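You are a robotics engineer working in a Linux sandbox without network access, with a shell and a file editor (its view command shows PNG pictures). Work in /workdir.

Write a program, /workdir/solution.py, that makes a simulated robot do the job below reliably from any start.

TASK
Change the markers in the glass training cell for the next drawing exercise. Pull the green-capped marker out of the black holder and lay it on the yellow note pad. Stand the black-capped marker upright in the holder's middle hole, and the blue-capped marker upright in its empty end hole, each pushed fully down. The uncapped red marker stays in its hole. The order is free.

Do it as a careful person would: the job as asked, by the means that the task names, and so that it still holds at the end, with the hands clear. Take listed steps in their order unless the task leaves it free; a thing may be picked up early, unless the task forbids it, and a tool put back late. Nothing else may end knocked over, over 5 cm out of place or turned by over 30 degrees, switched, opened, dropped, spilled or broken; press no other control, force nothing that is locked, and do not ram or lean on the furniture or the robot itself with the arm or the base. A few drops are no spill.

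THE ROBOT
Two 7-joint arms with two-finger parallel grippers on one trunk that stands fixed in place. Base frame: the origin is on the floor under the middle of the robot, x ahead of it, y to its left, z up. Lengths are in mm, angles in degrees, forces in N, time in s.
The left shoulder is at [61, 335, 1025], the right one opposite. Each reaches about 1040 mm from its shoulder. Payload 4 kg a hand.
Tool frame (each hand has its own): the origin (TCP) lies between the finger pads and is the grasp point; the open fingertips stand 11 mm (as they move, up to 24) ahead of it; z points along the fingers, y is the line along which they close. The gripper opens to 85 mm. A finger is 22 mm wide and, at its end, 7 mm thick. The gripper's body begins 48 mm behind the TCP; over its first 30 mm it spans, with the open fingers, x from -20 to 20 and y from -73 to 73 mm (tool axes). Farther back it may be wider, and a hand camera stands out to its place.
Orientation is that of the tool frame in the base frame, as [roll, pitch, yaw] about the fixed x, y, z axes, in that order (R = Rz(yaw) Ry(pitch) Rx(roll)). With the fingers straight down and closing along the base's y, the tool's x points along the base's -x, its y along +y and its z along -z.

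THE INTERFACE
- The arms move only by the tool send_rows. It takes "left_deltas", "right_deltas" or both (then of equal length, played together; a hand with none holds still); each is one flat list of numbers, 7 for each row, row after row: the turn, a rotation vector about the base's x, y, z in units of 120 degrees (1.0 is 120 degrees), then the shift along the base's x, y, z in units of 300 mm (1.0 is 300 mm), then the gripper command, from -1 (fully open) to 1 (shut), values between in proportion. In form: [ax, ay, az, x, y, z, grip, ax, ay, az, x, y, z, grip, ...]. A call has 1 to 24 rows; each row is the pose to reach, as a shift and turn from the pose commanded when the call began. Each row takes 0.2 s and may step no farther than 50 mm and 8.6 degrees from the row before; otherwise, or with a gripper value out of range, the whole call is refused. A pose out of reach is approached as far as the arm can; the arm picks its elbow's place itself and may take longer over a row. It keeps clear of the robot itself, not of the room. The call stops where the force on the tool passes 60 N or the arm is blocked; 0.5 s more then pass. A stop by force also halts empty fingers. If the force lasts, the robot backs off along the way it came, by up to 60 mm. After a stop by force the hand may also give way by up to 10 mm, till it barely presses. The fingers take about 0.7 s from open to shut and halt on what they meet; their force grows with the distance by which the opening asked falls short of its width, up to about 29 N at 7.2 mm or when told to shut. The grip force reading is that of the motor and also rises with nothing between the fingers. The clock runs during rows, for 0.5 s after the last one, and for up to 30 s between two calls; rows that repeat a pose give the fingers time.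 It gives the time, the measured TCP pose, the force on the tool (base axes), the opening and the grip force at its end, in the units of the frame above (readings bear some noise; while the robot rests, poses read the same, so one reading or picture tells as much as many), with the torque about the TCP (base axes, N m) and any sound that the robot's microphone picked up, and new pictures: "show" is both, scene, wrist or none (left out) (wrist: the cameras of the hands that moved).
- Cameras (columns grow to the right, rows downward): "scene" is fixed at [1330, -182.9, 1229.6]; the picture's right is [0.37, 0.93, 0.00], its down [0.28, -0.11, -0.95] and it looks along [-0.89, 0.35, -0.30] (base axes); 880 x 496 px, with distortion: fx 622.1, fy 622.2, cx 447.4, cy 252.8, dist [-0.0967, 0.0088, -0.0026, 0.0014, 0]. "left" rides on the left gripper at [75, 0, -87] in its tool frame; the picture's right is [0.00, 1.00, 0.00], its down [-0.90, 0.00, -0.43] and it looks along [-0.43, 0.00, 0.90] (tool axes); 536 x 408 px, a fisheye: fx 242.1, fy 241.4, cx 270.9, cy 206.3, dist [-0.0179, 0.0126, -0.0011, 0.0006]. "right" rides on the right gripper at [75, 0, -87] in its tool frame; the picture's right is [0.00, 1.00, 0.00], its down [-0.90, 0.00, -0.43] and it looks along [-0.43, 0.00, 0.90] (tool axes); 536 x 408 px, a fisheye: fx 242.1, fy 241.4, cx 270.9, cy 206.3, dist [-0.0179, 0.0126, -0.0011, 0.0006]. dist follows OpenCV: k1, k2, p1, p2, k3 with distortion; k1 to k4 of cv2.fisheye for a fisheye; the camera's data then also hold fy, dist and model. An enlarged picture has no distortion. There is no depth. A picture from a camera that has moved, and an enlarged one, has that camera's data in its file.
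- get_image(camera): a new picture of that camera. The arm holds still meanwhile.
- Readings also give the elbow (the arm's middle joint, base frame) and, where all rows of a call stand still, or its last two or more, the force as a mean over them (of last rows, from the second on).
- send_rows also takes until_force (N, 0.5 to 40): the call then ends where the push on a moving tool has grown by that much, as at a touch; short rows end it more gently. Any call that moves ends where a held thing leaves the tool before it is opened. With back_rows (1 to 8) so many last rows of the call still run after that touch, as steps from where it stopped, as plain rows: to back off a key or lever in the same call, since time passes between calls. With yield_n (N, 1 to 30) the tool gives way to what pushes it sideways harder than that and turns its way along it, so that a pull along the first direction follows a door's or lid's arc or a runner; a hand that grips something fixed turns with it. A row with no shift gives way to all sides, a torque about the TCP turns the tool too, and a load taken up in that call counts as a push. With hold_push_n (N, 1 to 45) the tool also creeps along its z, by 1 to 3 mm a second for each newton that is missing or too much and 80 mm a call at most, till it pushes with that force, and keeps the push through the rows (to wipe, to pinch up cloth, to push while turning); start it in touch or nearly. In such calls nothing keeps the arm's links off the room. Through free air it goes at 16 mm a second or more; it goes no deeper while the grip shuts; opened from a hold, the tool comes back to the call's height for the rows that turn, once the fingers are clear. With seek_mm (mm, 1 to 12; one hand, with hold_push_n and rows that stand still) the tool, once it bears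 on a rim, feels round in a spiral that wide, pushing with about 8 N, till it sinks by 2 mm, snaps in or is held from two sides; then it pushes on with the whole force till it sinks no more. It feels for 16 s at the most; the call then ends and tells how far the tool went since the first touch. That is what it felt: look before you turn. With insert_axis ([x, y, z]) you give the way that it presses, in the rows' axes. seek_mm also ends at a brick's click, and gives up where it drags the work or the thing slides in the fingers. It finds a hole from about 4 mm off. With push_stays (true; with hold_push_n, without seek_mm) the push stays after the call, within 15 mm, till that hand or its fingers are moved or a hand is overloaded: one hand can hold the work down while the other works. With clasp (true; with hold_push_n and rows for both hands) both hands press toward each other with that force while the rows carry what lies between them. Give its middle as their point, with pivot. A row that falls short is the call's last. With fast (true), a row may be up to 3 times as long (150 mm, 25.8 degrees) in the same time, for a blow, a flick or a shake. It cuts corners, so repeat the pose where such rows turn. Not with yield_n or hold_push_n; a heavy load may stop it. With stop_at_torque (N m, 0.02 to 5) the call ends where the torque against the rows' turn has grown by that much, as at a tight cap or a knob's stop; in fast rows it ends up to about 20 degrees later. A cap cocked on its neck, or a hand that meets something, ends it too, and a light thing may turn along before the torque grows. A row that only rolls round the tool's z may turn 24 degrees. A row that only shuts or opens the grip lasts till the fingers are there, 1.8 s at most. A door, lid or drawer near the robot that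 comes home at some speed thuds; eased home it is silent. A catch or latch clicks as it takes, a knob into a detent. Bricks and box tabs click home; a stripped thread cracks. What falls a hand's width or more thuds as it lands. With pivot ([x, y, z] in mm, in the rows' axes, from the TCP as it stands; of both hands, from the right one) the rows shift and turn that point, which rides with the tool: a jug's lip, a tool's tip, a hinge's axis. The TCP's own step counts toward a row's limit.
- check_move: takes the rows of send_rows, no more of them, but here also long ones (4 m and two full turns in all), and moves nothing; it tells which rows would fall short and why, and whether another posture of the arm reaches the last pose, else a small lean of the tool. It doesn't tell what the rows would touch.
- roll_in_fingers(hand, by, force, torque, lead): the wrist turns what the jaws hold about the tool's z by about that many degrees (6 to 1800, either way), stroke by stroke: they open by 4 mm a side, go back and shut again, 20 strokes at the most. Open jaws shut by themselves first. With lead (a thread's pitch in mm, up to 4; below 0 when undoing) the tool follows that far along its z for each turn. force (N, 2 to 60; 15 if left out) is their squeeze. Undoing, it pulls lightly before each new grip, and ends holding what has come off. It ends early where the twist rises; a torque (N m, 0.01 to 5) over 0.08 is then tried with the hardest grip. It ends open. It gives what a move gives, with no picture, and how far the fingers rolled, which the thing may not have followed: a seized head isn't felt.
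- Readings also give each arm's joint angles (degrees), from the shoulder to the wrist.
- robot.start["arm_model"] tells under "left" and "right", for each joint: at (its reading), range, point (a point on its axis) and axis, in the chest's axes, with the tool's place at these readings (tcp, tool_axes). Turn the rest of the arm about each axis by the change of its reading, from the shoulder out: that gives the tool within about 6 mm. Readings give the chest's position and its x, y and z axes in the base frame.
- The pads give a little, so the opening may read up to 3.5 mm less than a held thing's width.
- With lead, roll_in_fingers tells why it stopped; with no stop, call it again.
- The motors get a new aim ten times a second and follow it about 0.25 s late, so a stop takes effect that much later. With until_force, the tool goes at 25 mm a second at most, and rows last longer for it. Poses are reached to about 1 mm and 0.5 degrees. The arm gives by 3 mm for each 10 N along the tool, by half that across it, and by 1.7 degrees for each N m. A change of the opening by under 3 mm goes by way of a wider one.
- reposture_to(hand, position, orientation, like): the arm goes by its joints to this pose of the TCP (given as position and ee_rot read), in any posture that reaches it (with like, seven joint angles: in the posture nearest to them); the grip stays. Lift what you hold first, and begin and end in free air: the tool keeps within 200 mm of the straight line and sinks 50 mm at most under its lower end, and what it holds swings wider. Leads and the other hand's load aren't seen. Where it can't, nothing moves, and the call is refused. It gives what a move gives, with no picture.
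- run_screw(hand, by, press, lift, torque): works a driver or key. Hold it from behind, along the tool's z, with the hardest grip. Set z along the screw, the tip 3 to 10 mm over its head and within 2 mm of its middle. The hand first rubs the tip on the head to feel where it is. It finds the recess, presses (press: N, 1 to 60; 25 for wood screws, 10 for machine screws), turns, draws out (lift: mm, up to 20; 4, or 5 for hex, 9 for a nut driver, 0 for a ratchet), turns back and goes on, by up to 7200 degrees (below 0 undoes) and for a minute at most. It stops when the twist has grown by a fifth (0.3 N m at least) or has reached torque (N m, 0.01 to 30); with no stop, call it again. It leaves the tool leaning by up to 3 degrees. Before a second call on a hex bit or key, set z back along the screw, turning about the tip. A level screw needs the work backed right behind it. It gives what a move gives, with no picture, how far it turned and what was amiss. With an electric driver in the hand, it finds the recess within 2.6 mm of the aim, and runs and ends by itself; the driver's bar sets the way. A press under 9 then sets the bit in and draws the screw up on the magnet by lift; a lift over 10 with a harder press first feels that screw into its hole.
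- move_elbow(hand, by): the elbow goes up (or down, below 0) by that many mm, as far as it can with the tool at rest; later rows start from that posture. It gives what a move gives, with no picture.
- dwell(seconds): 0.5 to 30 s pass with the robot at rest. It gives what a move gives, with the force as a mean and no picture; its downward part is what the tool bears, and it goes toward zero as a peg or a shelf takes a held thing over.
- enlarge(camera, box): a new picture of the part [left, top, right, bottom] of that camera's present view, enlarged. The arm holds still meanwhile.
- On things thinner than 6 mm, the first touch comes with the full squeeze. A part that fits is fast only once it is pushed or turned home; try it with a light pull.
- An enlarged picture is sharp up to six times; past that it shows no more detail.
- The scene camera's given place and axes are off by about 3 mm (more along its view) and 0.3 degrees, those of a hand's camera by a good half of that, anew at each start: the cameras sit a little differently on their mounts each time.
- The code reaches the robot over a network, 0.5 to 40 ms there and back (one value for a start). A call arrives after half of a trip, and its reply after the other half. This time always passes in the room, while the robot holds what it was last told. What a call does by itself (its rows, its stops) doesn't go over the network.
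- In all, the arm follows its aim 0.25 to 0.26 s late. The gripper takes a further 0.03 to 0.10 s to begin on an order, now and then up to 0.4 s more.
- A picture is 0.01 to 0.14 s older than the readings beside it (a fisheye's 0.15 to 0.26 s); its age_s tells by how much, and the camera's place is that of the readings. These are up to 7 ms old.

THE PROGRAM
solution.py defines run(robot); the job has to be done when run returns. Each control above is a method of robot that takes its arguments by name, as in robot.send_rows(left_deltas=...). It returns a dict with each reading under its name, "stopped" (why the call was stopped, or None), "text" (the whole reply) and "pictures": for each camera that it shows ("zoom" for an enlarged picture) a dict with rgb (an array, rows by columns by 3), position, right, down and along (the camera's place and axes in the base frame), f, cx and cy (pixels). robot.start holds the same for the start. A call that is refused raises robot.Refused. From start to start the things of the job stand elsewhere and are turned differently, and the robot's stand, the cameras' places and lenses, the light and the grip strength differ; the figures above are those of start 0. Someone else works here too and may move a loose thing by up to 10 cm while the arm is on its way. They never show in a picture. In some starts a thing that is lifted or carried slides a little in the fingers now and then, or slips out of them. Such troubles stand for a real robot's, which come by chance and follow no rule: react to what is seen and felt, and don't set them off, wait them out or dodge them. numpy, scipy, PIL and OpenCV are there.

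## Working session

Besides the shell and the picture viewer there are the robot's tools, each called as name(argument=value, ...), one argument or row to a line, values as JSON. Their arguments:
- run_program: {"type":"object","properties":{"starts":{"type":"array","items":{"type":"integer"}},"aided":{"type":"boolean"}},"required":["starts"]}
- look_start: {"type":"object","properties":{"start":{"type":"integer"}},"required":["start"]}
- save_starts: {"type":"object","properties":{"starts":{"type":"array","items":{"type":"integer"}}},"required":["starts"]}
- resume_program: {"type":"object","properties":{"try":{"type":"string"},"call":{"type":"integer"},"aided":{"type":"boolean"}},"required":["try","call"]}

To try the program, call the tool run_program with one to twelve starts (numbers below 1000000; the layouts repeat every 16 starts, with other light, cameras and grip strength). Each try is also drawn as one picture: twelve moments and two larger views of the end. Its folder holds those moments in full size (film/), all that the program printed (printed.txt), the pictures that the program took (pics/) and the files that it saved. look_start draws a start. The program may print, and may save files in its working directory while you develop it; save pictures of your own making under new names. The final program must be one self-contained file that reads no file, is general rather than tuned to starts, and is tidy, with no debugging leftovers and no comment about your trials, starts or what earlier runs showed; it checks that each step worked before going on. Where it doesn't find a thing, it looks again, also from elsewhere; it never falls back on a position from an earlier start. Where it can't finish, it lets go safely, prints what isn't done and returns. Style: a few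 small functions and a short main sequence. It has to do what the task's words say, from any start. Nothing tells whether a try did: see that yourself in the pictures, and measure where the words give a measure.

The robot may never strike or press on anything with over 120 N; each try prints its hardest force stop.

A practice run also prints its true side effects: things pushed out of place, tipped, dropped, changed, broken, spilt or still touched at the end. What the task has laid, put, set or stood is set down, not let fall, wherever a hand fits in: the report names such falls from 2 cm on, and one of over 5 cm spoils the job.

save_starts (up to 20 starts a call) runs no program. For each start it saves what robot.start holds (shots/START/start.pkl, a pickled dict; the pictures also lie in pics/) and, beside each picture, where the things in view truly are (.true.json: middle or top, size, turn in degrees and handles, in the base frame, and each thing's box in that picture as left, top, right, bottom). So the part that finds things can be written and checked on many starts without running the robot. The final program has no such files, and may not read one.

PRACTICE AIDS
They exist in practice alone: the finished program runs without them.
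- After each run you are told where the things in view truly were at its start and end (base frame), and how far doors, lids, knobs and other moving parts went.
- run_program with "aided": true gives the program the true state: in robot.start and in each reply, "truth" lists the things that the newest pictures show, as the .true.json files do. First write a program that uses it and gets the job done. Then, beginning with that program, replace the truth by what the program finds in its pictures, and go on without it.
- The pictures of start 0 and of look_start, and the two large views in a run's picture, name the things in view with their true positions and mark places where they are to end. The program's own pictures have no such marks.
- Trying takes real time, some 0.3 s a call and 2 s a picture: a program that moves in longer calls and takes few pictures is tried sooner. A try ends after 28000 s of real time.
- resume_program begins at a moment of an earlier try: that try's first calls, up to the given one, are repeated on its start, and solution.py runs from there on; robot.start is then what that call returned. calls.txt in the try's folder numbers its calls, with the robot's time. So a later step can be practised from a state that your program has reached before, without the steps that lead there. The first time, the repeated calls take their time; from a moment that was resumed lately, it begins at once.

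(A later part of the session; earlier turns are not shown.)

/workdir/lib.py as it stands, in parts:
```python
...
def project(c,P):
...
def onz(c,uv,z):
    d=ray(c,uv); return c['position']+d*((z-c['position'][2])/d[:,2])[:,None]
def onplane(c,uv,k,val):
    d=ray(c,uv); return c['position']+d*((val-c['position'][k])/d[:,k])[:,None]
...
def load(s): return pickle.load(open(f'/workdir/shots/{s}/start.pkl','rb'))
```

View /workdir/pics/a.png

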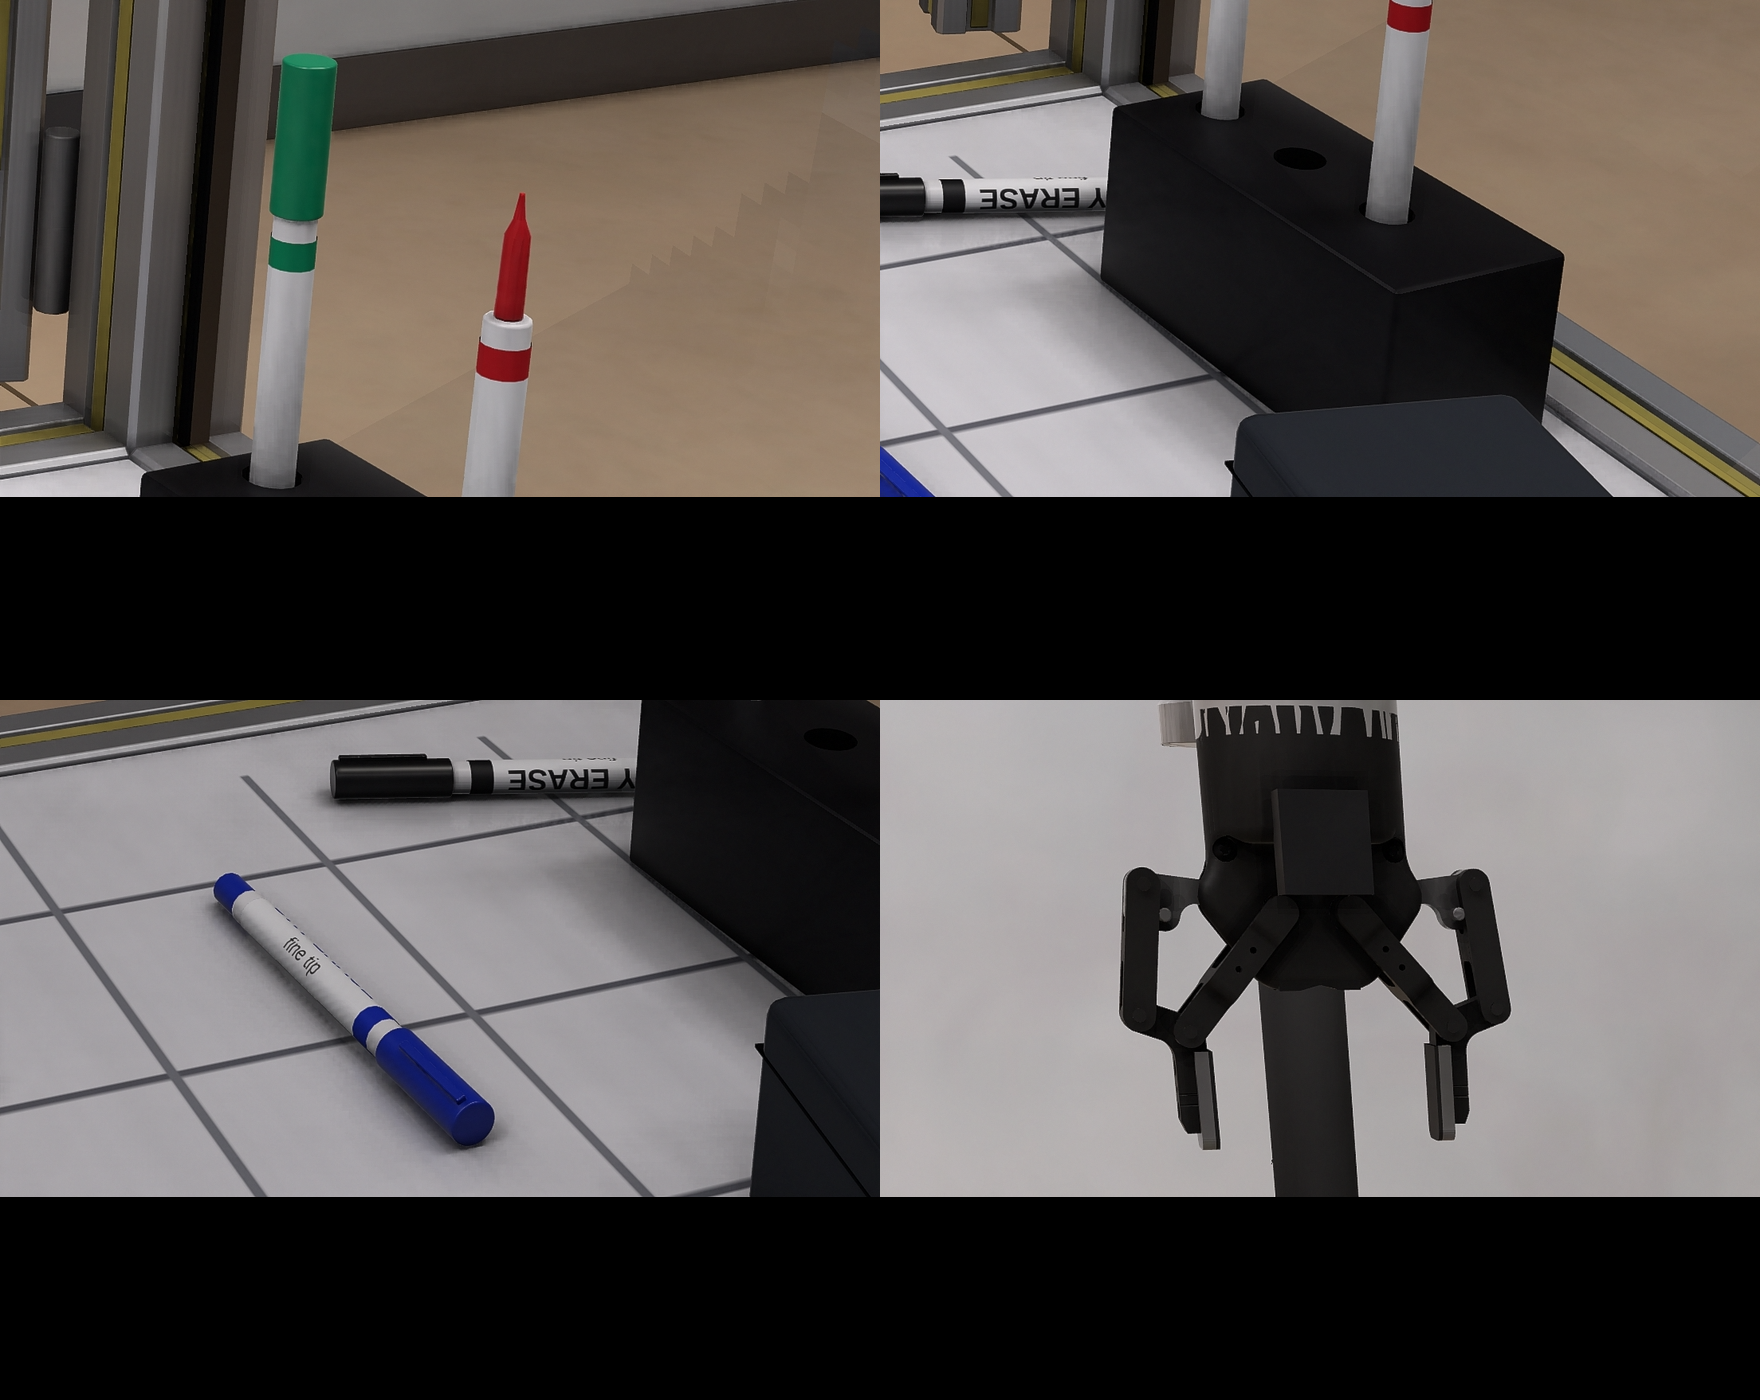

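View /workdir/pics/b.png

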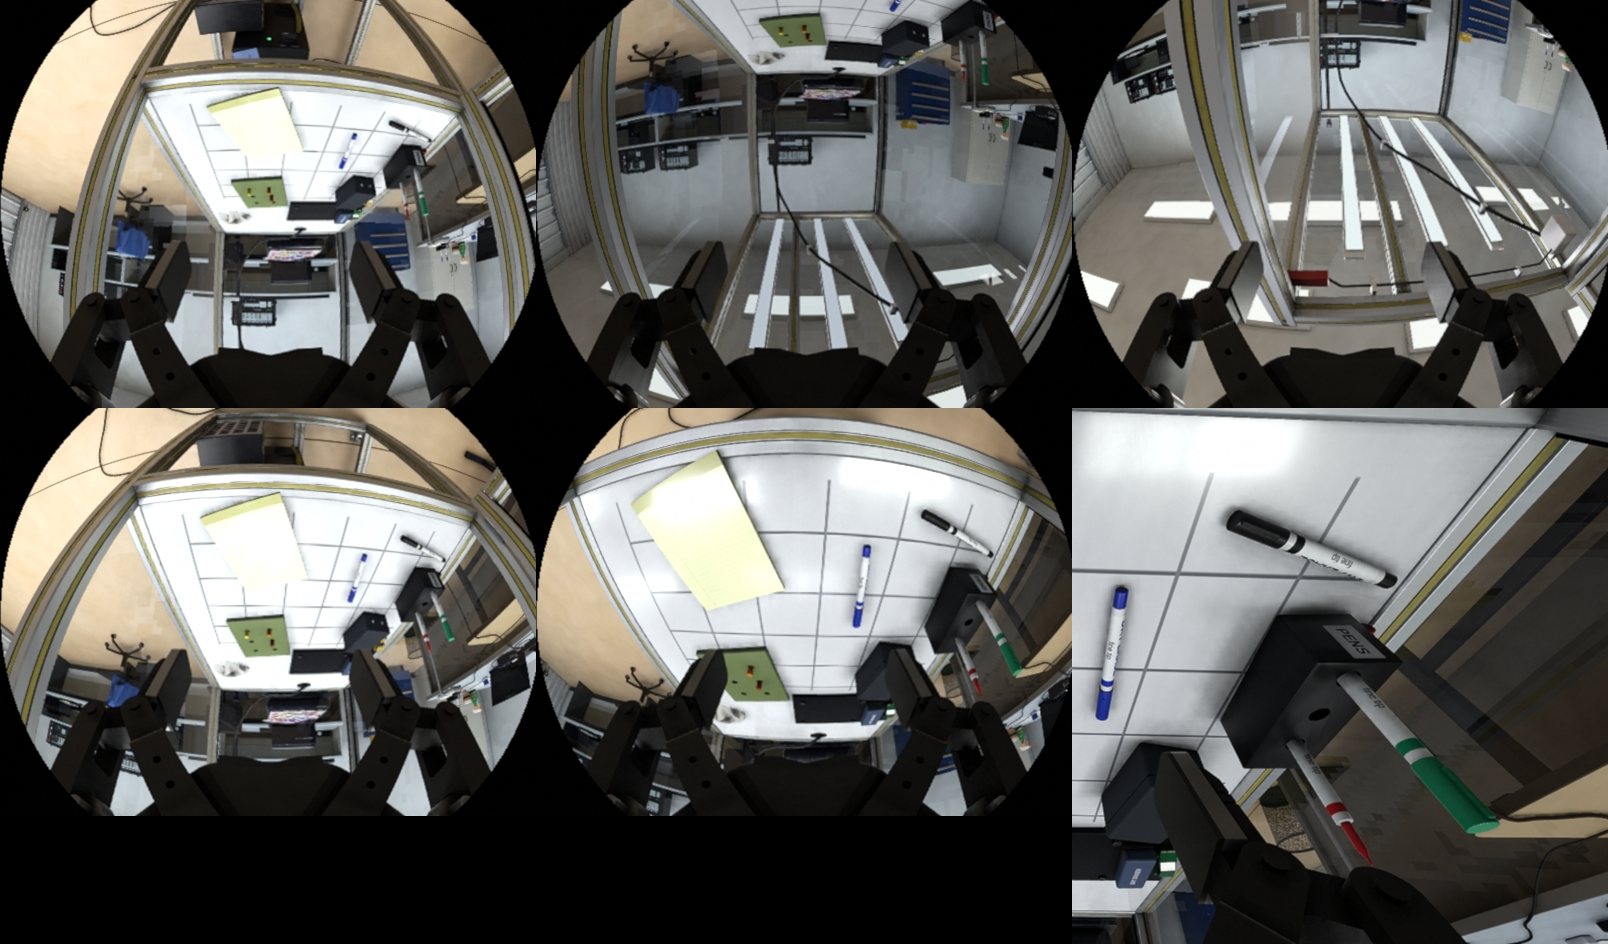

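```bash
cd /workdir; cat > m1.py <<'E'
from lib import *
np.set_printoptions(precision=1,suppress=True)
o=pickle.load(open('runs/002_start0/out.pkl','rb'))
z=o[1]['zoom']
print('holder top corners',onz(z,[[1113-880,107],[1271-880,80],[1563-880,257],[1396-880,292]],907))
print('holder foot',onz(z,[[1102-880,276]],845))
print('hole',onz(z,[[1300-880,158],[1274-880,158],[1326-880,158]],907), onplane(z,[[1300-880,158]],1,281.5))
z=o[9]['zoom']; off=np.array([1072,408])
print('hole',onz(z,np.array([[1320,714]])-off,907),onplane(z,np.array([[1320,714]])-off,1,281.5))
print('corners',onz(z,np.array([[1313,662],[1397,660],[1240,766]])-off,907),onz(z,np.array([[1277,616],[1223,720]])-off,845))
print('floor corner',onz(z,np.array([[1530,430],[1373,625],[1080,410]])-off,845))
print('black',onz(z,np.array([[1230,518],[1395,581],[1120,588],[1102,719]])-off,851))
c=o[7]['right']
print('floor',onz(c,[[135,500-408],[470,522-408],[212,688-408],[350,688-408]],845))
c=o[4]['right']
print('floor',onz(c,[[147,92],[458,112],[222,233],[338,230]],845))
c=o[6]['right']; print(c['position'])
for x in (560,600): print('top beam',x,onplane(c,np.array([[1296,298],[1296,322],[1400,296],[1400,320],[1550,265],[1560,285],[1310,272]])-[1072,0],0,x))
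# top view
def topview(c,zz,x0=450,x1=1250,y0=-400,y1=450,s=1):
    X,Y=np.meshgrid(np.arange(x1,x0,-s),np.arange(y1,y0,-s),indexing='ij')
    uv=project(c,np.dstack([X,Y,0*X+zz])).astype('f4')
    return cv2.remap(c['rgb'],uv[...,0],uv[...,1],cv2.INTER_LINEAR)
from PIL import Image
Image.fromarray(np.hstack([topview(o[7]['right'],845),topview(o[8]['right'],845)])).save('pics/a.png')
E
python3 m1.py
```

```text
holder top corners [[735.1 249.3 907. ]
 [736.  308.5 907. ]
 [864.4 307.1 907. ]
 [863.5 251.1 907. ]]
holder foot [[730.5 253.5 845. ]]
hole [[786.6 280.1 907. ]
 [783.8 272.9 907. ]
 [789.5 287.4 907. ]] [[785.  281.5 906. ]]
hole [[787.2 290.4 907. ]] [[778.8 281.5 914.4]]
corners [[731.  253.4 907. ]
 [729.2 312.2 907. ]
 [863.5 256.  907. ]] [[733.5 258.4 845. ]
 [867.4 264.1 845. ]]
floor corner [[605.1 345.  845. ]
 [742.6 345.  845. ]
 [595.9  79.1 845. ]]
black [[652.7 184.7 851. ]
 [698.4 328.  851. ]
 [704.3 120.5 851. ]
 [858.6 129.1 851. ]]
floor [[ 570.2 -286.6  845. ]
 [ 585.3  335.7  845. ]
 [1558.7 -356.3  845. ]
 [1578.   343.   845. ]]
floor [[ 575.8 -280.4  845. ]
 [ 592.1  342.   845. ]
 [1680.3 -343.9  845. ]
 [1618.   329.   845. ]]
[ 385.  -200.1 1206.6]
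top beam 560 [[ 560.  -274.3 1548.4]
 [ 560.  -291.8 1655.4]
 [ 560.  -111.5 1542.9]
 [ 560.   -90.7 1647.4]
 [ 560.   190.8 1504.1]
 [ 560.   332.3 1612.9]
 [ 560.  -243.5 1471. ]]
top beam 600 [[ 600.  -291.3 1626.5]
 [ 600.  -312.8 1757.9]
 [ 600.   -91.3 1619.7]
 [ 600.   -65.8 1748.1]
 [ 600.   280.2 1572.1]
 [ 600.   454.  1705.8]
 [ 600.  -253.4 1531.4]]
```

View /workdir/pics/a.png

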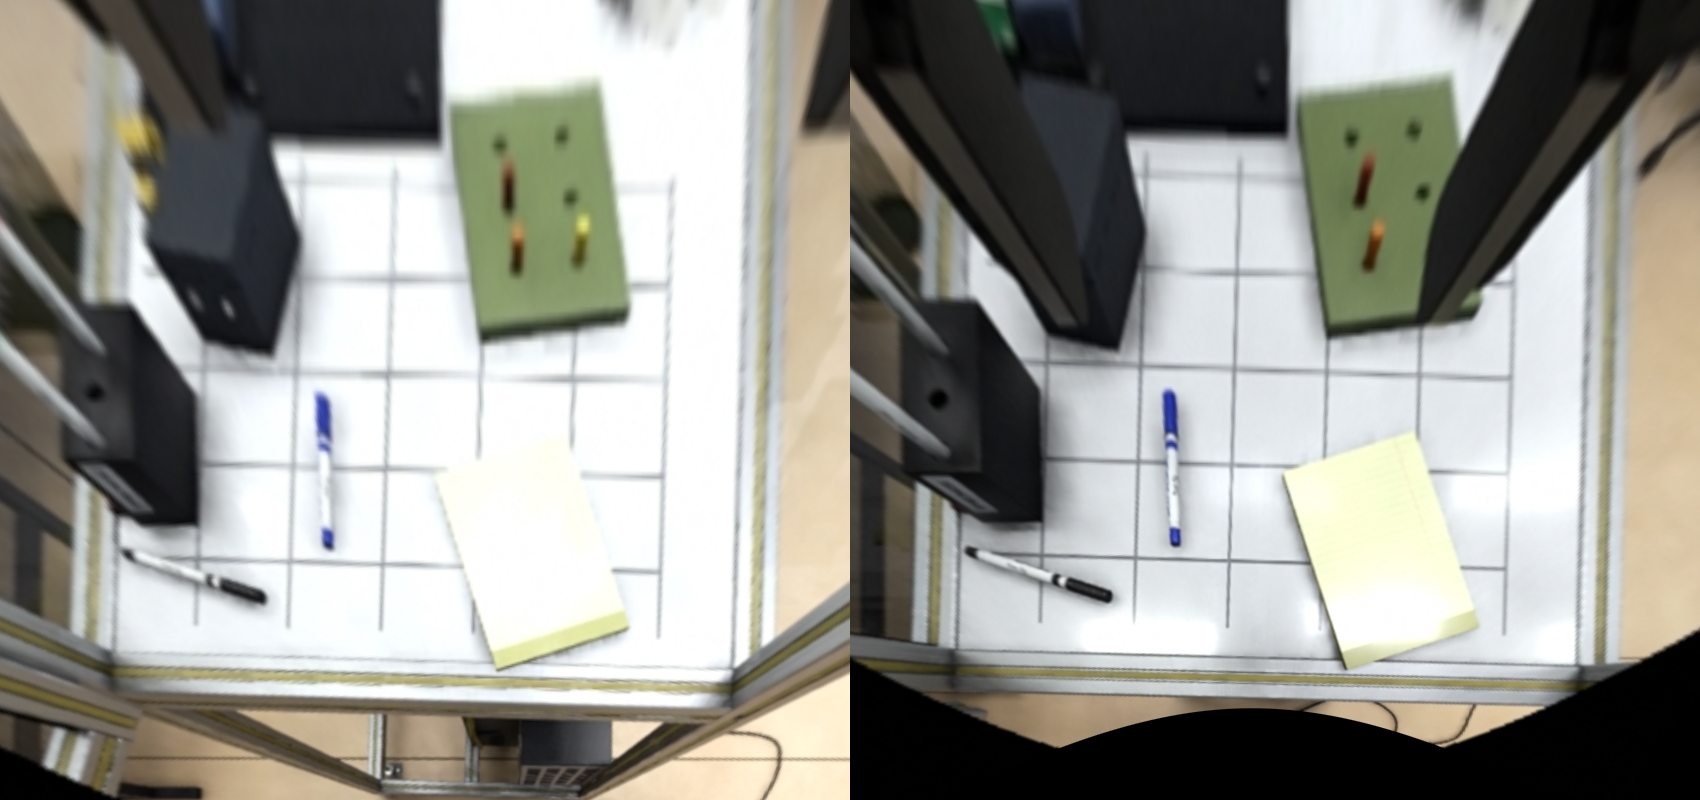

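View /workdir/runs/002_start0/film.png

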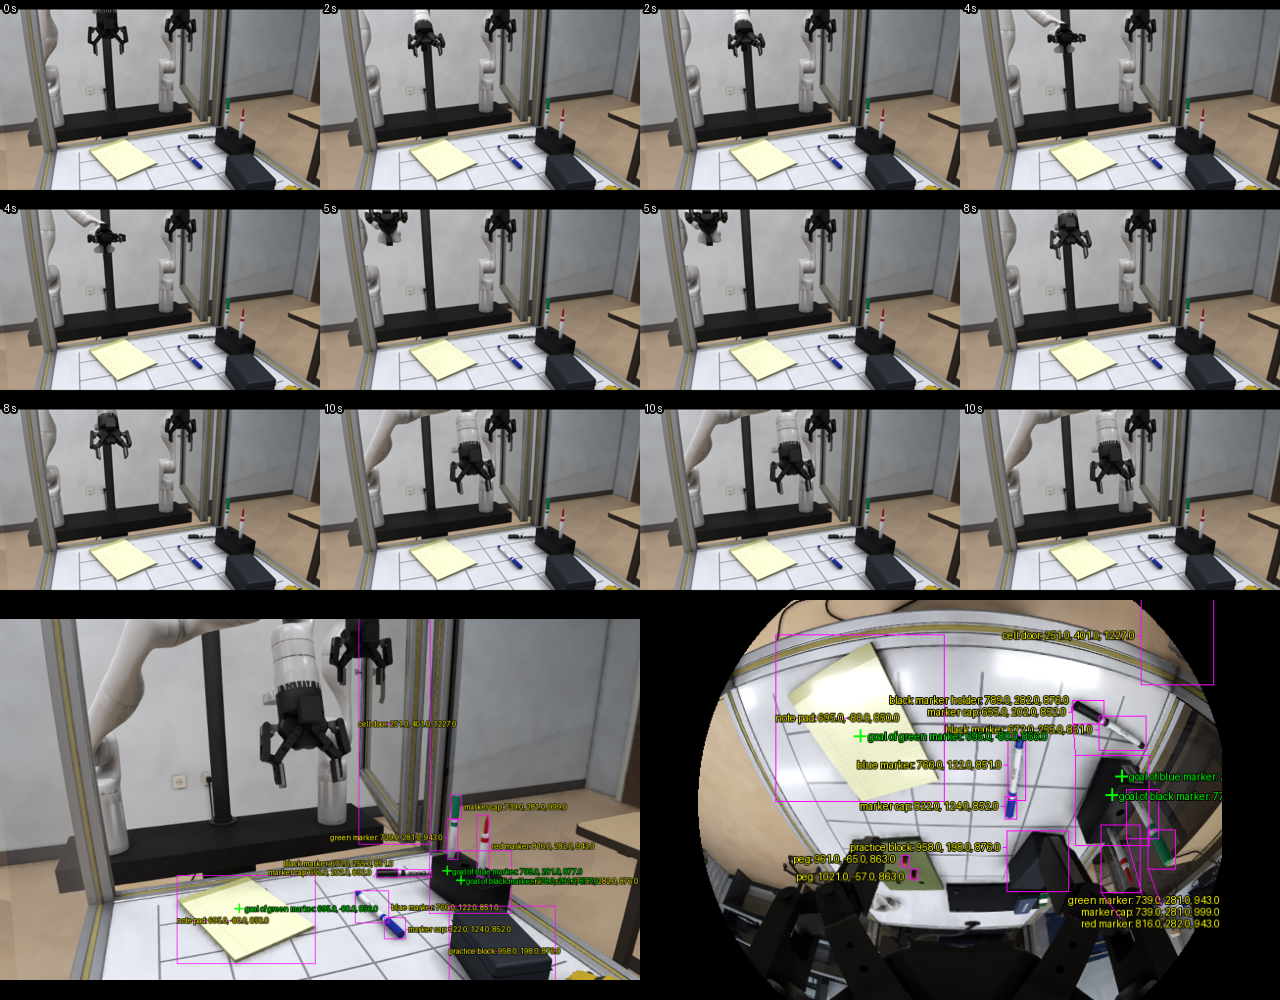

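```bash
cd /workdir; cat > solution.py <<'E'
import numpy as np, pickle
from scipy.spatial.transform import Rotation as Rot
def pose(r,h): return np.array(r[h+'_position']), Rot.from_euler('xyz',r[h+'_ee_rot'],degrees=True).as_matrix()
def go(robot,r,h,p,R,g=-1):
    p0,R0=pose(r,h); w=Rot.from_matrix(R@R0.T).as_rotvec(degrees=True); d=np.array(p)-p0
    n=int(max(np.linalg.norm(w)/8,np.linalg.norm(d)/30))+1
    rows=[v for i in range(1,n+1) for v in [*(w*i/n/120),*(d*i/n/300),g]]
    r=robot.send_rows(**{h+'_deltas':[float(v) for v in rows]}); r=robot.dwell(seconds=0.6); print(r[h+'_position'],r[h+'_ee_rot'],r[h+'_joint angles'],r[h+'_grip_width']); return r
def run(robot):
    out=[]
    r=robot.start
    p,R=pose(r,'right')
    Rz=lambda a: Rot.from_euler('z',a,degrees=True).as_matrix()
    Ry=lambda a: Rot.from_euler('y',a,degrees=True).as_matrix()
    for yaw,g in ((80,0.72),(-10,0.72),(-10,0.3)):
        r=go(robot,r,'right',[600,-60,1000],Rz(yaw)@R,g)
        z=robot.enlarge(camera='scene',box=[150,0,550,300]); out.append((r,z['pictures']))
        z=robot.get_image(camera='right'); out.append((r,z['pictures']))
    for t in z.get('truth',[]): print(t)
    q=np.array(r['right_joint angles'])
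    for like,pos,Rn in ((q+[15,0,-25,0,0,0,-150],[620,-20,1000],Rz(180)@Ry(20)@R),(q+[-15,0,25,0,0,0,0],[620,-20,1000],Ry(-30)@R)):
        r=robot.reposture_to(hand='right',position=pos,orientation=Rot.from_matrix(Rn).as_euler('xyz',degrees=True).tolist(),like=like.tolist())
        print(like,r['text'])
    pickle.dump(out,open('out.pkl','wb'))
E
```

```text
(no output)
```

run_program(
  starts=[0],
  aided=true,
)

```text
start 0: the program ran to its end; ended at 29 s after 14 calls; force stops 0; side effects: none; picture: runs/003_start0/film.png
truly, at the start (base frame, mm): green marker middle [739.0, 281.0, 943.0], turned 180.0 degrees; note pad middle [695.0, -80.0, 850.0], turned 108.0 degrees; black marker middle [672.0, 255.0, 851.0], turned 159.0 degrees; black marker holder second hole top [778.0, 281.0, 877.0], turned -179.0 degrees; blue marker middle [766.0, 122.0, 851.0], turned -90.0 degrees; black marker holder third hole top [739.0, 281.0, 877.0], turned -179.0 degrees; cell door middle [251.0, 401.0, 1227.0], turned to 105.0 degrees (shut 0.0, open 110.0); marker cap middle [739.0, 281.0, 999.0], turned 180.0 degrees; marker cap middle [655.0, 202.0, 852.0], turned 159.0 degrees
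truly, at the end (base frame, mm): green marker middle [739.0, 281.0, 943.0], turned 180.0 degrees; note pad middle [695.0, -80.0, 850.0], turned 108.0 degrees; black marker middle [672.0, 255.0, 851.0], turned 159.0 degrees; black marker holder second hole top [778.0, 281.0, 877.0], turned -179.0 degrees; blue marker middle [766.0, 122.0, 851.0], turned -90.0 degrees; black marker holder third hole top [739.0, 281.0, 877.0], turned -179.0 degrees; cell door middle [251.0, 401.0, 1227.0], turned to 105.0 degrees (shut 0.0, open 110.0); marker cap middle [655.0, 202.0, 852.0], turned 159.0 degrees; marker cap middle [822.0, 124.0, 852.0], turned -90.0 degrees; marker cap middle [739.0, 281.0, 999.0], turned 180.0 degrees; red marker middle [816.0, 282.0, 943.0], turned 180.0 degrees; black marker holder middle [789.0, 282.0, 876.0], turned -179.0 degrees; peg middle [961.0, -65.0, 863.0], turned 180.0 degrees; practice block middle [958.0, 198.0, 876.0], turned 167.0 degrees; peg middle [1021.0, -57.0, 863.0], turned 180.0 degrees; peg board middle [1025.0, -86.0, 852.0], turned -172.0 degrees
truly, parts that move: cell door turns from 0 (shut) to 110 (open) degrees: 105 at the start, 105 to 105 on the way, 105 at the end
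top_z': [843.0, 859.0]}
{'name': 'black marker holder third hole', 'top': [739.0, 281.0, 877.0], 'size': [14.0, 14.0], 'yaw': -179.0}
{'name': 'cell door', 'centre': [251.0, 401.0, 1227.0], 'moves': 'turns', 'axis': [0.0, 0.0, -1.0], 'pivot': [552.0, 335.0, 1200.0], 'now': 105.0, 'shut_open': [0.0, 110.0]}
{'name': 'marker cap', 'centre': [655.0, 202.0, 852.0], 'size': [13.0, 13.0, 40.0], 'yaw': 159.0, 'tilt': 89, 'foot_top_z': [844.0, 860.0]}
{'name': 'marker cap', 'centre': [822.0, 124.0, 852.0], 'size': [13.0, 13.0, 40.0], 'yaw': -90.0, 'tilt': 89, 'foot_top_z': [843.0, 861.0]}
{'name': 'marker cap', 'centre': [739.0, 281.0, 999.0], 'size': [13.0, 13.0, 40.0], 'yaw': 180.0, 'tilt': 0, 'foot_top_z': [979.0, 1019.0]}
{'name': 'black marker holder', 'centre': [789.0, 282.0, 876.0], 'size': [132.0, 60.0, 62.0], 'yaw': -179.0, 'tilt': 0, 'foot_top_z': [845.0, 907.0]}
{'name': 'red marker', 'centre': [816.0, 282.0, 943.0], 'size': [11.0, 11.0, 132.0], 'yaw': 180.0, 'tilt': 0, 'foot_top_z': [877.0, 1009.0]}
[  19.6   61.5 -107.9   48.8   63.7  103.2  -35. ] clock: 20.0
left_position: [366.3, 277.7, 1191.4]
left_ee_rot: [-179.9, 0.2, 179.9]
left_contact_force: [-0.5, -0.1, 0.0]
left_ft_torque: [0.0, -0.01, 0.0]
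left_grip_width: 85.3
left_grasp_force: 0.0
left_joint angles: [12.0, 0.0, 2.6, 79.9, -0.1, 99.9, 170.7]
left_elbow: [61.4, 334.4, 1445.6]
right_position: [619.6, -20.0, 1000.2]
right_ee_rot: [-180.0, -19.9, 0.0]
right_contact_force: [-0.2, 0.8, -0.5]
right_ft_torque: [0.0, -0.01, 0.02]
right_grip_width: 30.3
right_grasp_force: 0.0
right_joint angles: [4.1, 58.6, -83.5, 66.7, 77.5, 90.0, -69.8]
right_elbow: [420.0, -315.4, 1249.3]
chest position: [-0.1, -0.1, 1024.9]
chest axes: [[1.0, 0.0, 0.0], [0.0, 1.0, 0.0], [0.0, 0.0, 1.0]]
[-10.4  61.5 -57.9  48.8  63.7 103.2 115. ] clock: 29.3
left_position: [366.3, 277.7, 1191.4]
left_ee_rot: [-179.9, 0.2, -180.0]
left_contact_force: [-0.3, 0.9, -0.5]
left_ft_torque: [0.02, 0.0, 0.01]
left_grip_width: 85.3
left_grasp_force: 0.0
left_joint angles: [12.0, 0.0, 2.6, 79.9, -0.1, 99.9, 170.7]
left_elbow: [61.4, 334.4, 1445.6]
right_position: [619.5, -19.5, 1000.6]
right_ee_rot: [179.9, 30.1, 179.7]
right_contact_force: [0.3, 0.2, -0.3]
right_ft_torque: [-0.03, -0.02, 0.03]
right_grip_width: 30.3
right_grasp_force: 0.0
right_joint angles: [4.9, 47.1, -66.0, 79.0, 72.5, 72.1, 102.3]
right_elbow: [366.1, -309.8, 1317.0]
chest position: [-0.1, -0.1, 1024.9]
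chest axes: [[1.0, 0.0, 0.0], [0.0, 1.0, 0.0], [0.0, 0.0, 1.0]]
```

```bash
cd /workdir; head -5 runs/003_start0/printed.txt; cat runs/003_start0/calls.txt; cat > m2.py <<'E'
from lib import *
from PIL import Image
o=pickle.load(open('runs/003_start0/out.pkl','rb'))
W=Image.new('RGB',(1760,1000))
for i,(k,ax) in enumerate(((0,0),(2,1),(4,1))):
    r,p=o[k]; c=p['zoom']; t,R=pose(r,'right')
    a,zz=np.meshgrid(np.arange(-130,130,.5),np.arange(-230,40,.5))
    P=t+a[...,None]*R[:,ax]+zz[...,None]*R[:,2]
    uv=project(c,P).astype('f4'); im=cv2.remap(c['rgb'],uv[...,0],uv[...,1],cv2.INTER_LINEAR)
    im=(255*(im/255.)**.55).astype('u1')
    for g in range(-120,130,20):
        im[::4,2*(g+130)]=(255,0,0) if g else (0,255,0)
    for g in range(-220,40,20): im[2*(g+230),::4]=(255,0,0) if g else (0,255,0)
    W.paste(Image.fromarray(im),(540*i,0))
    W.paste(Image.fromarray(o[k+1][1]['right']['rgb']),(540*i,560))
W.save('pics/a.png')
E
python3 m2.py
```

```text
[562.3, -60.8, 1040.5] [-180.0, 0.2, -120.4] [5.0, 66.3, -107.5, 52.9, 80.0, 117.3, 175.5] 12.1
[599.3, -59.6, 999.2] [-179.8, 0.0, 169.7] [5.0, 61.6, -82.7, 48.5, 63.8, 103.6, 115.0] 12.1
[600.0, -60.0, 1000.2] [179.7, 0.1, 169.7] [4.6, 61.5, -82.9, 48.8, 63.7, 103.2, 115.0] 30.3
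{'name': 'green marker', 'centre': [739.0, 281.0, 943.0], 'size': [11.0, 11.0, 132.0], 'yaw': 180.0, 'tilt': 0, 'foot_top_z': [877.0, 1009.0]}
{'name': 'note pad', 'centre': [695.0, -80.0, 850.0], 'size': [136.0, 203.0, 6.0], 'yaw': 108.0, 'tilt': 1, 'foot_top_z': [845.0, 854.0]}
1 3.3 s send_rows
2 4.4 s dwell
3 4.5 s enlarge
4 4.5 s get_image
5 6.8 s send_rows
6 8.0 s dwell
7 8.0 s enlarge
8 8.0 s get_image
9 8.8 s send_rows
10 9.9 s dwell
11 9.9 s enlarge
12 9.9 s get_image
13 20.0 s reposture_to
14 29.3 s reposture_to
```

View /workdir/pics/a.png

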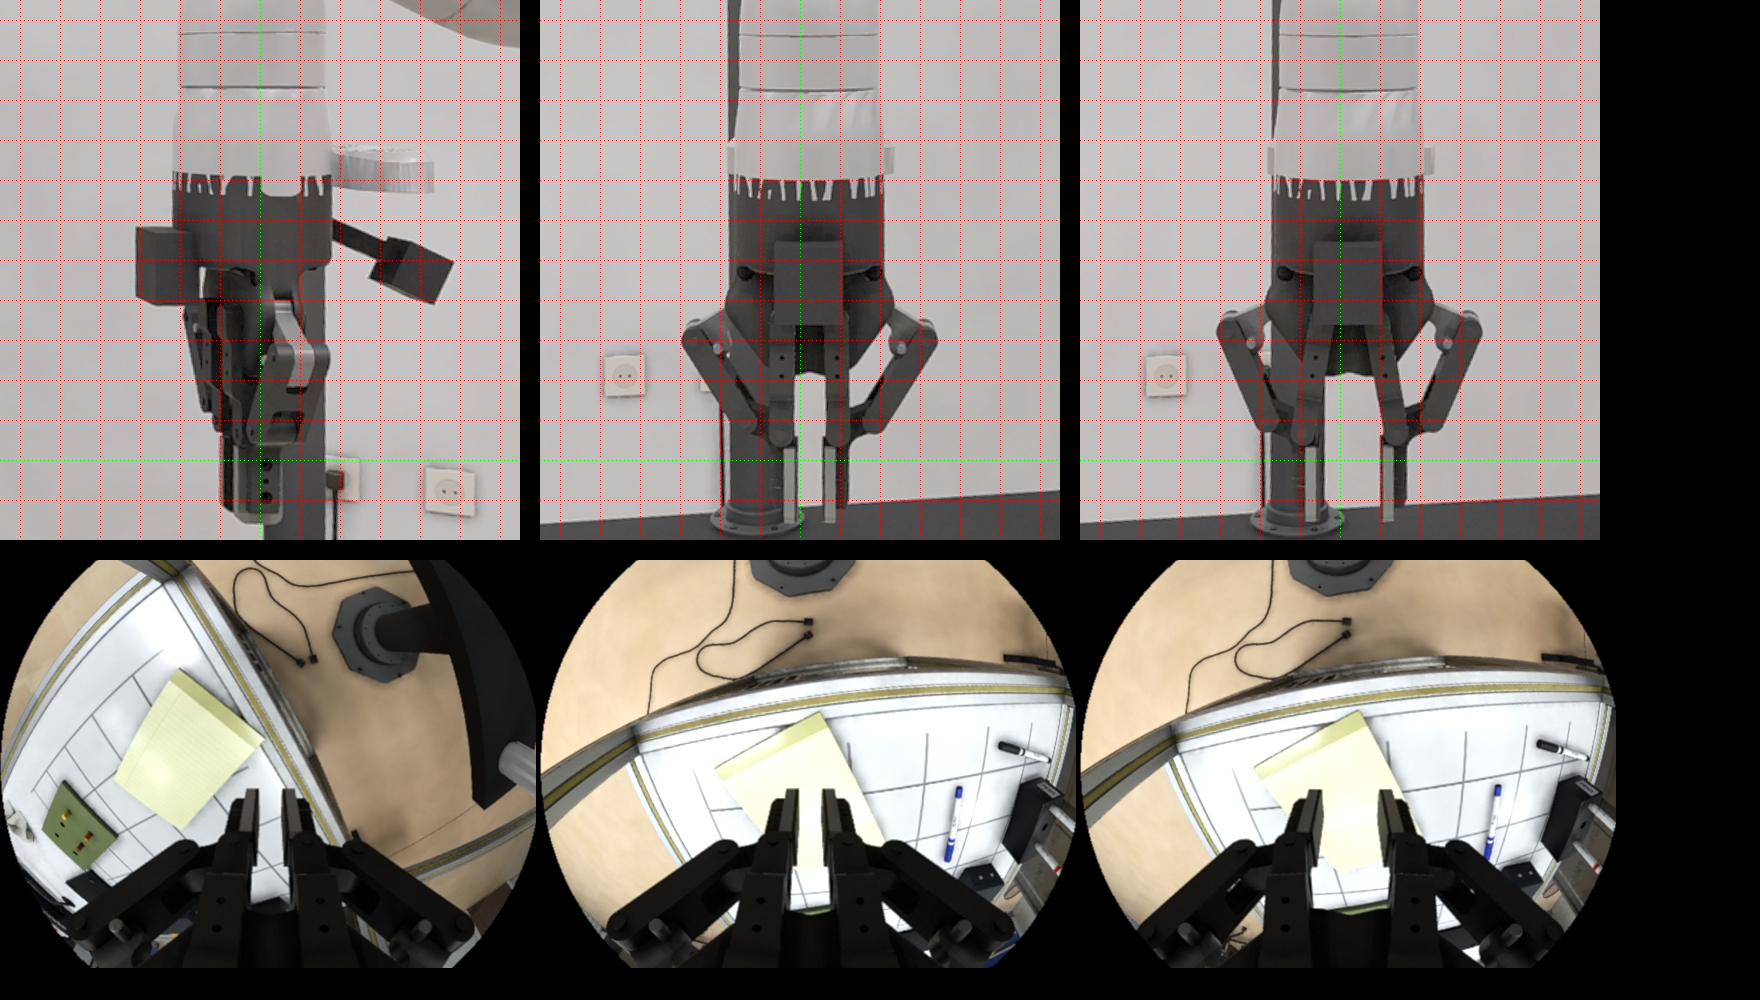

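View /workdir/runs/003_start0/film.png

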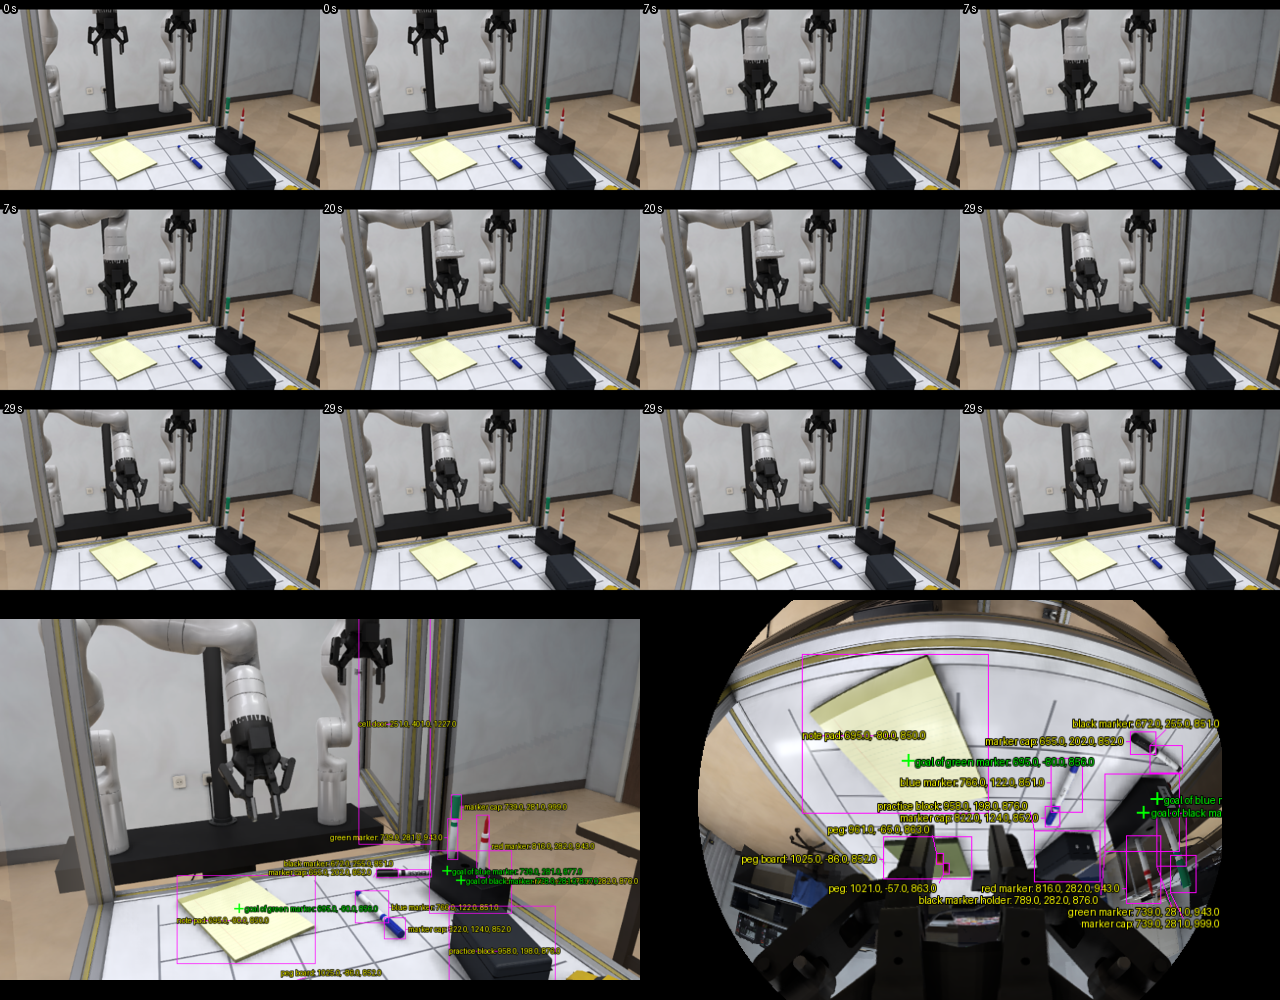

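```bash
cd /workdir; cat > kin.py <<'E'
import numpy as np, json
from scipy.spatial.transform import Rotation as Rot
UP=np.array([0.,0.,1.])
FLOOR=845.
HAND=np.array([[0,18,8,13],[0,-18,8,13],[0,30,-25,17],[0,-30,-25,17],[0,48,-60,22],[0,-48,-60,22],[0,0,-72,30],[0,0,-115,42],
 [-44,0,-100,26],[83,0,-98,25],[62,25,-150,30],[62,-25,-150,30],[0,0,-165,42],[0,0,-210,42],[0,0,-260,45],[0,0,-310,52]],float)
def turn(axis,deg): return Rot.from_rotvec(np.multiply.outer(np.radians(deg),axis)).as_matrix()
def heading(deg): return np.array([np.cos(np.radians(deg)),np.sin(np.radians(deg)),0.])
class Arm:
    def __init__(s,start,hand):
        m=start['arm_model'][hand]; A=np.array(start['chest axes']); o=np.array(start['chest position'])
        s.hand=hand; s.at=np.array(m['at']); s.lo,s.hi=np.array(m['range']).T
        s.point=o+np.array(m['point'])@A; s.axis=np.array(m['axis'])@A; s.axis/=np.linalg.norm(s.axis,axis=1,keepdims=True)
        s.tcp=o+np.array(m['tcp'])@A; s.R=Rot.from_matrix((np.array(m['tool_axes'])@A).T).as_matrix()
    def fk(s,q):
        R=np.tile(np.eye(3),(len(q),1,1)); t=np.zeros((len(q),3)); P=[];A=[]
        for i in range(7):
            P.append(R@s.point[i]+t); A.append(R@s.axis[i])
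            R=R@turn(s.axis[i],q[:,i]-s.at[i]); t=P[-1]-R@s.point[i]
        return R@s.tcp+t,R@s.R,np.stack(P,1),np.stack(A,1)
    def ik(s,q,p,R=None,n=30):
        q=q.copy()
        for _ in range(n):
            t,T,P,A=s.fk(q)
            J=np.cross(A,t[:,None]-P)/300; e=(p-t)/300
            if R is not None:
                J=np.concatenate([J,A],2); e=np.c_[e,Rot.from_matrix(R@T.transpose(0,2,1),).as_rotvec()]
            d=(J@np.linalg.solve(J.transpose(0,2,1)@J+2e-3*np.eye(e.shape[1]),e[...,None]))[...,0]
            d/=np.maximum(1,np.abs(d).max(1,keepdims=True)/.5)
            q=np.clip(q+np.degrees(d),s.lo+8,s.hi-8)
        return q,np.linalg.norm(e,axis=1)<.005
    def balls(s,q):
        t,T,P,_=s.fk(q)
        f=np.linspace(0,1,7)[1:,None]
        arm=np.concatenate([P[:,1:2]+f*(P[:,3:4]-P[:,1:2]),P[:,3:4]+f[:-1]*(P[:,5:6]-P[:,3:4])],1)
        return np.concatenate([t[:,None]+HAND[:,:3]@T.transpose(0,2,1),arm],1),np.r_[HAND[:,3],[58]*6,[52]*5]
def box(o,yaw,lo,hi):
    R=turn(UP,yaw); lo,hi=np.array(lo,float),np.array(hi,float); return o+R@(lo+hi)/2,R,(hi-lo)/2
def gap(boxes,c,r):
    out=[]
    for o,R,h in boxes:
        d=np.abs((c-o)@R)-h
        out.append((np.linalg.norm(np.maximum(d,0),axis=-1)+np.minimum(d.max(-1),0)-r))
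    return np.array(out)
def grip_pose(tail,a,n,g,lean):
    c,s=np.cos(np.radians(lean)),np.sin(np.radians(lean))
    z=-(c*n+s*a); x=c*a-s*n
    return tail+g*a+(24*c+11*abs(s)-4.5)*n,np.column_stack([x,np.cross(z,x),z])
def truth(s):
    T={}
    for c in ('scene','left','right'):
        for t in json.load(open(f'/workdir/shots/{s}/pics/000_{c}.true.json'))['things']: T[t['name']]=t
    yaw=-45. if s%16==10 else 0.
    o=np.array([*T['cell door']['pivot'][:2],FLOOR])+turn(UP,yaw)@[18,-306.5,0]
    return o,yaw,T
def cellboxes(o,yaw):
    R=turn(UP,yaw)
    return [box(o,yaw,[-22,-355,-900],[1100,355,0]),box(o,yaw,[-22,308,0],[1100,355,800]),box(o,yaw,[-22,-355,0],[1100,-308,800]),
      box(o,yaw,[-22,-355,690],[1100,355,850]),box(o+R@[-18,306.5,0],yaw-15,[-640,-35,0],[0,10,780]),
      box(o+R@[219,253.5,0],yaw+1,[-66,-30,0],[66,30,62]),box(o+R@[246,253.5,0],yaw,[-6,-6,0],[6,6,165]),box(o,yaw,[325,-310,0],[1100,310,65])]
E
cat > feas.py <<'E'
from kin import *; from lib import load
rng=np.random.default_rng(0)
def best(arm,B,p,R,N=120):
    q=rng.uniform([-110,-10,-100,20,-165,-100,-165],[110,80,100,130,165,100,165],(N,7))
    q,ok=arm.ik(q,p,R)
    ok&=q[:,3]>18
    if not ok.any(): return -99,None
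    q=q[ok]; c,r=arm.balls(q); G=gap(B,c,r); G[0,:,:4]+=30
    g=G.min((0,2)); return g.max(),q[g.argmax()]
for s in (0,1,2,3,10):
    st=load(s); o,yaw,T=truth(s); B=cellboxes(o,yaw); C=turn(UP,yaw)
    for h in ('left','right'):
        arm=Arm(st,h); print('== start',s,h)
        leans=(-20,-10,0,10,20,30,40)
        for name,tail,a in (('black',[124,289,6],heading(-107.8)),('blue',[130,92,6],heading(2))):
            print(' pick',name,[round(best(arm,B,*grip_pose(o+C@tail,C@a,UP,72,l))[0]) for l in leans])
        for hd in (0,20,40,60,80):
            print(' insert',hd,[round(min(best(arm,B,*grip_pose(o+C@[208,253,z],UP,-C@heading(hd),72,l))[0] for z in (32,))) for l in leans])
E
time python3 feas.py
```

```text
== start 0 left
 pick black [-65, -16, 7, 12, 15, 18, 20]
 pick blue [37, 36, -99, -99, -99, -99, -99]
 insert 0 [-18, -21, -21, -21, -18, -23, -27]
 insert 20 [-20, 14, 15, 15, 15, 13, 11]
 insert 40 [-42, 2, 20, 22, 23, 23, 23]
 insert 60 [-54, -2, 13, 14, 15, 16, 16]
 insert 80 [-99, -99, -99, -99, -99, -99, -99]
== start 0 right
 pick black [-99, -99, -99, -99, -99, 18, 20]
 pick blue [-99, -99, -99, -99, -99, -99, -99]
 insert 0 [-99, -99, -99, -21, -99, -99, -99]
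 insert 20 [-20, 14, 15, 15, 15, 13, 11]
 insert 40 [-42, 2, 20, 22, 23, 23, 23]
 insert 60 [-54, -2, 13, 14, 15, 16, 16]
 insert 80 [-99, -99, 6, 7, -99, -99, -99]
== start 1 left
 pick black [-65, -16, 7, 12, 15, 18, 20]
 pick blue [37, 36, 35, -99, -99, -99, -99]
 insert 0 [-18, -21, -22, -21, -18, -22, -27]
 insert 20 [-20, 13, 15, 15, 15, 13, 11]
 insert 40 [-42, 2, 20, 22, 23, 23, 23]
 insert 60 [-54, -2, 13, 14, 16, 16, 16]
 insert 80 [-54, -2, 6, 7, 7, 8, 8]
== start 1 right
 pick black [-99, -99, -99, -99, -99, 18, 20]
 pick blue [-99, -99, -99, -99, -99, -99, -99]
 insert 0 [-99, -99, -99, -99, -99, -99, -99]
 insert 20 [-19, 14, 15, 15, 15, 13, 11]
 insert 40 [-42, 2, 20, 22, 23, 24, 23]
 insert 60 [-54, -2, 13, 14, 15, 16, 16]
 insert 80 [-99, -2, 6, 7, 7, 8, -99]
== start 2 left
 pick black [-65, -16, 7, 12, 15, 18, 20]
 pick blue [37, 36, 35, -99, -99, -99, -99]
 insert 0 [-18, -21, -22, -21, -18, -23, -27]
 insert 20 [-20, 13, 15, 15, 15, 13, 11]
 insert 40 [-42, 2, 20, 22, 23, 23, 23]
 insert 60 [-54, -2, 13, 14, 15, 16, 16]
 insert 80 [-99, -2, 6, 7, 7, 8, 8]
== start 2 right
 pick black [-99, -99, -99, -99, 15, 18, 20]
 pick blue [-99, -99, -99, -99, -99, -99, -99]
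 insert 0 [-99, -21, -22, -21, -18, -23, -99]
 insert 20 [-20, 14, 15, 15, 15, 13, 11]
 insert 40 [-42, 2, 20, 22, 23, 23, 23]
 insert 60 [-54, -2, 13, 14, 15, 16, 16]
 insert 80 [-54, -2, 6, 7, 7, 8, -99]
== start 3 left
 pick black [-65, -16, 7, 12, 15, 18, 20]
 pick blue [37, 36, -99, -99, -99, -99, -99]
 insert 0 [-18, -21, -21, -21, -18, -23, -27]
 insert 20 [-20, 13, 15, 15, 15, 13, 11]
 insert 40 [-42, 2, 20, 22, 23, 23, 23]
 insert 60 [-54, -2, 13, 14, 15, 16, 16]
 insert 80 [-99, -2, 6, 7, 7, 8, 8]
== start 3 right
 pick black [-99, -99, -99, -99, -99, -99, -99]
 pick blue [-99, -99, -99, -99, -99, -99, -99]
 insert 0 [-99, -99, -99, -99, -99, -99, -99]
 insert 20 [-99, -99, -99, -99, -99, -99, -99]
 insert 40 [-42, 2, 20, 22, 23, 23, -99]
 insert 60 [-99, -2, 13, 14, 15, -99, -99]
 insert 80 [-99, -99, -99, -99, -99, -99, -99]
== start 10 left
 pick black [-99, -99, -99, -99, -99, -99, -99]
 pick blue [-99, -99, -99, -99, -99, -99, -99]
 insert 0 [-18, -21, -22, -21, -18, -23, -27]
 insert 20 [-20, 13, 15, 15, 15, 13, 11]
 insert 40 [-99, 2, 20, 22, 23, 23, -99]
 insert 60 [-99, -99, -99, -99, -99, -99, -99]
 insert 80 [-99, -99, -99, -99, -99, -99, -99]
== start 10 right
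 pick black [-65, -16, 7, 12, 15, 18, 20]
 pick blue [37, 36, 35, 25, 4, -18, -99]
 insert 0 [-18, -21, -22, -21, -18, -23, -27]
 insert 20 [-20, 13, 15, 15, 15, 13, 11]
 insert 40 [-42, 2, 20, 22, 23, 24, 23]
 insert 60 [-54, -2, 13, 14, 15, 16, 16]
 insert 80 [-54, -2, 6, 7, 7, 8, 8]
real	0m35.740s
user	0m35.109s
sys	0m0.262s
```

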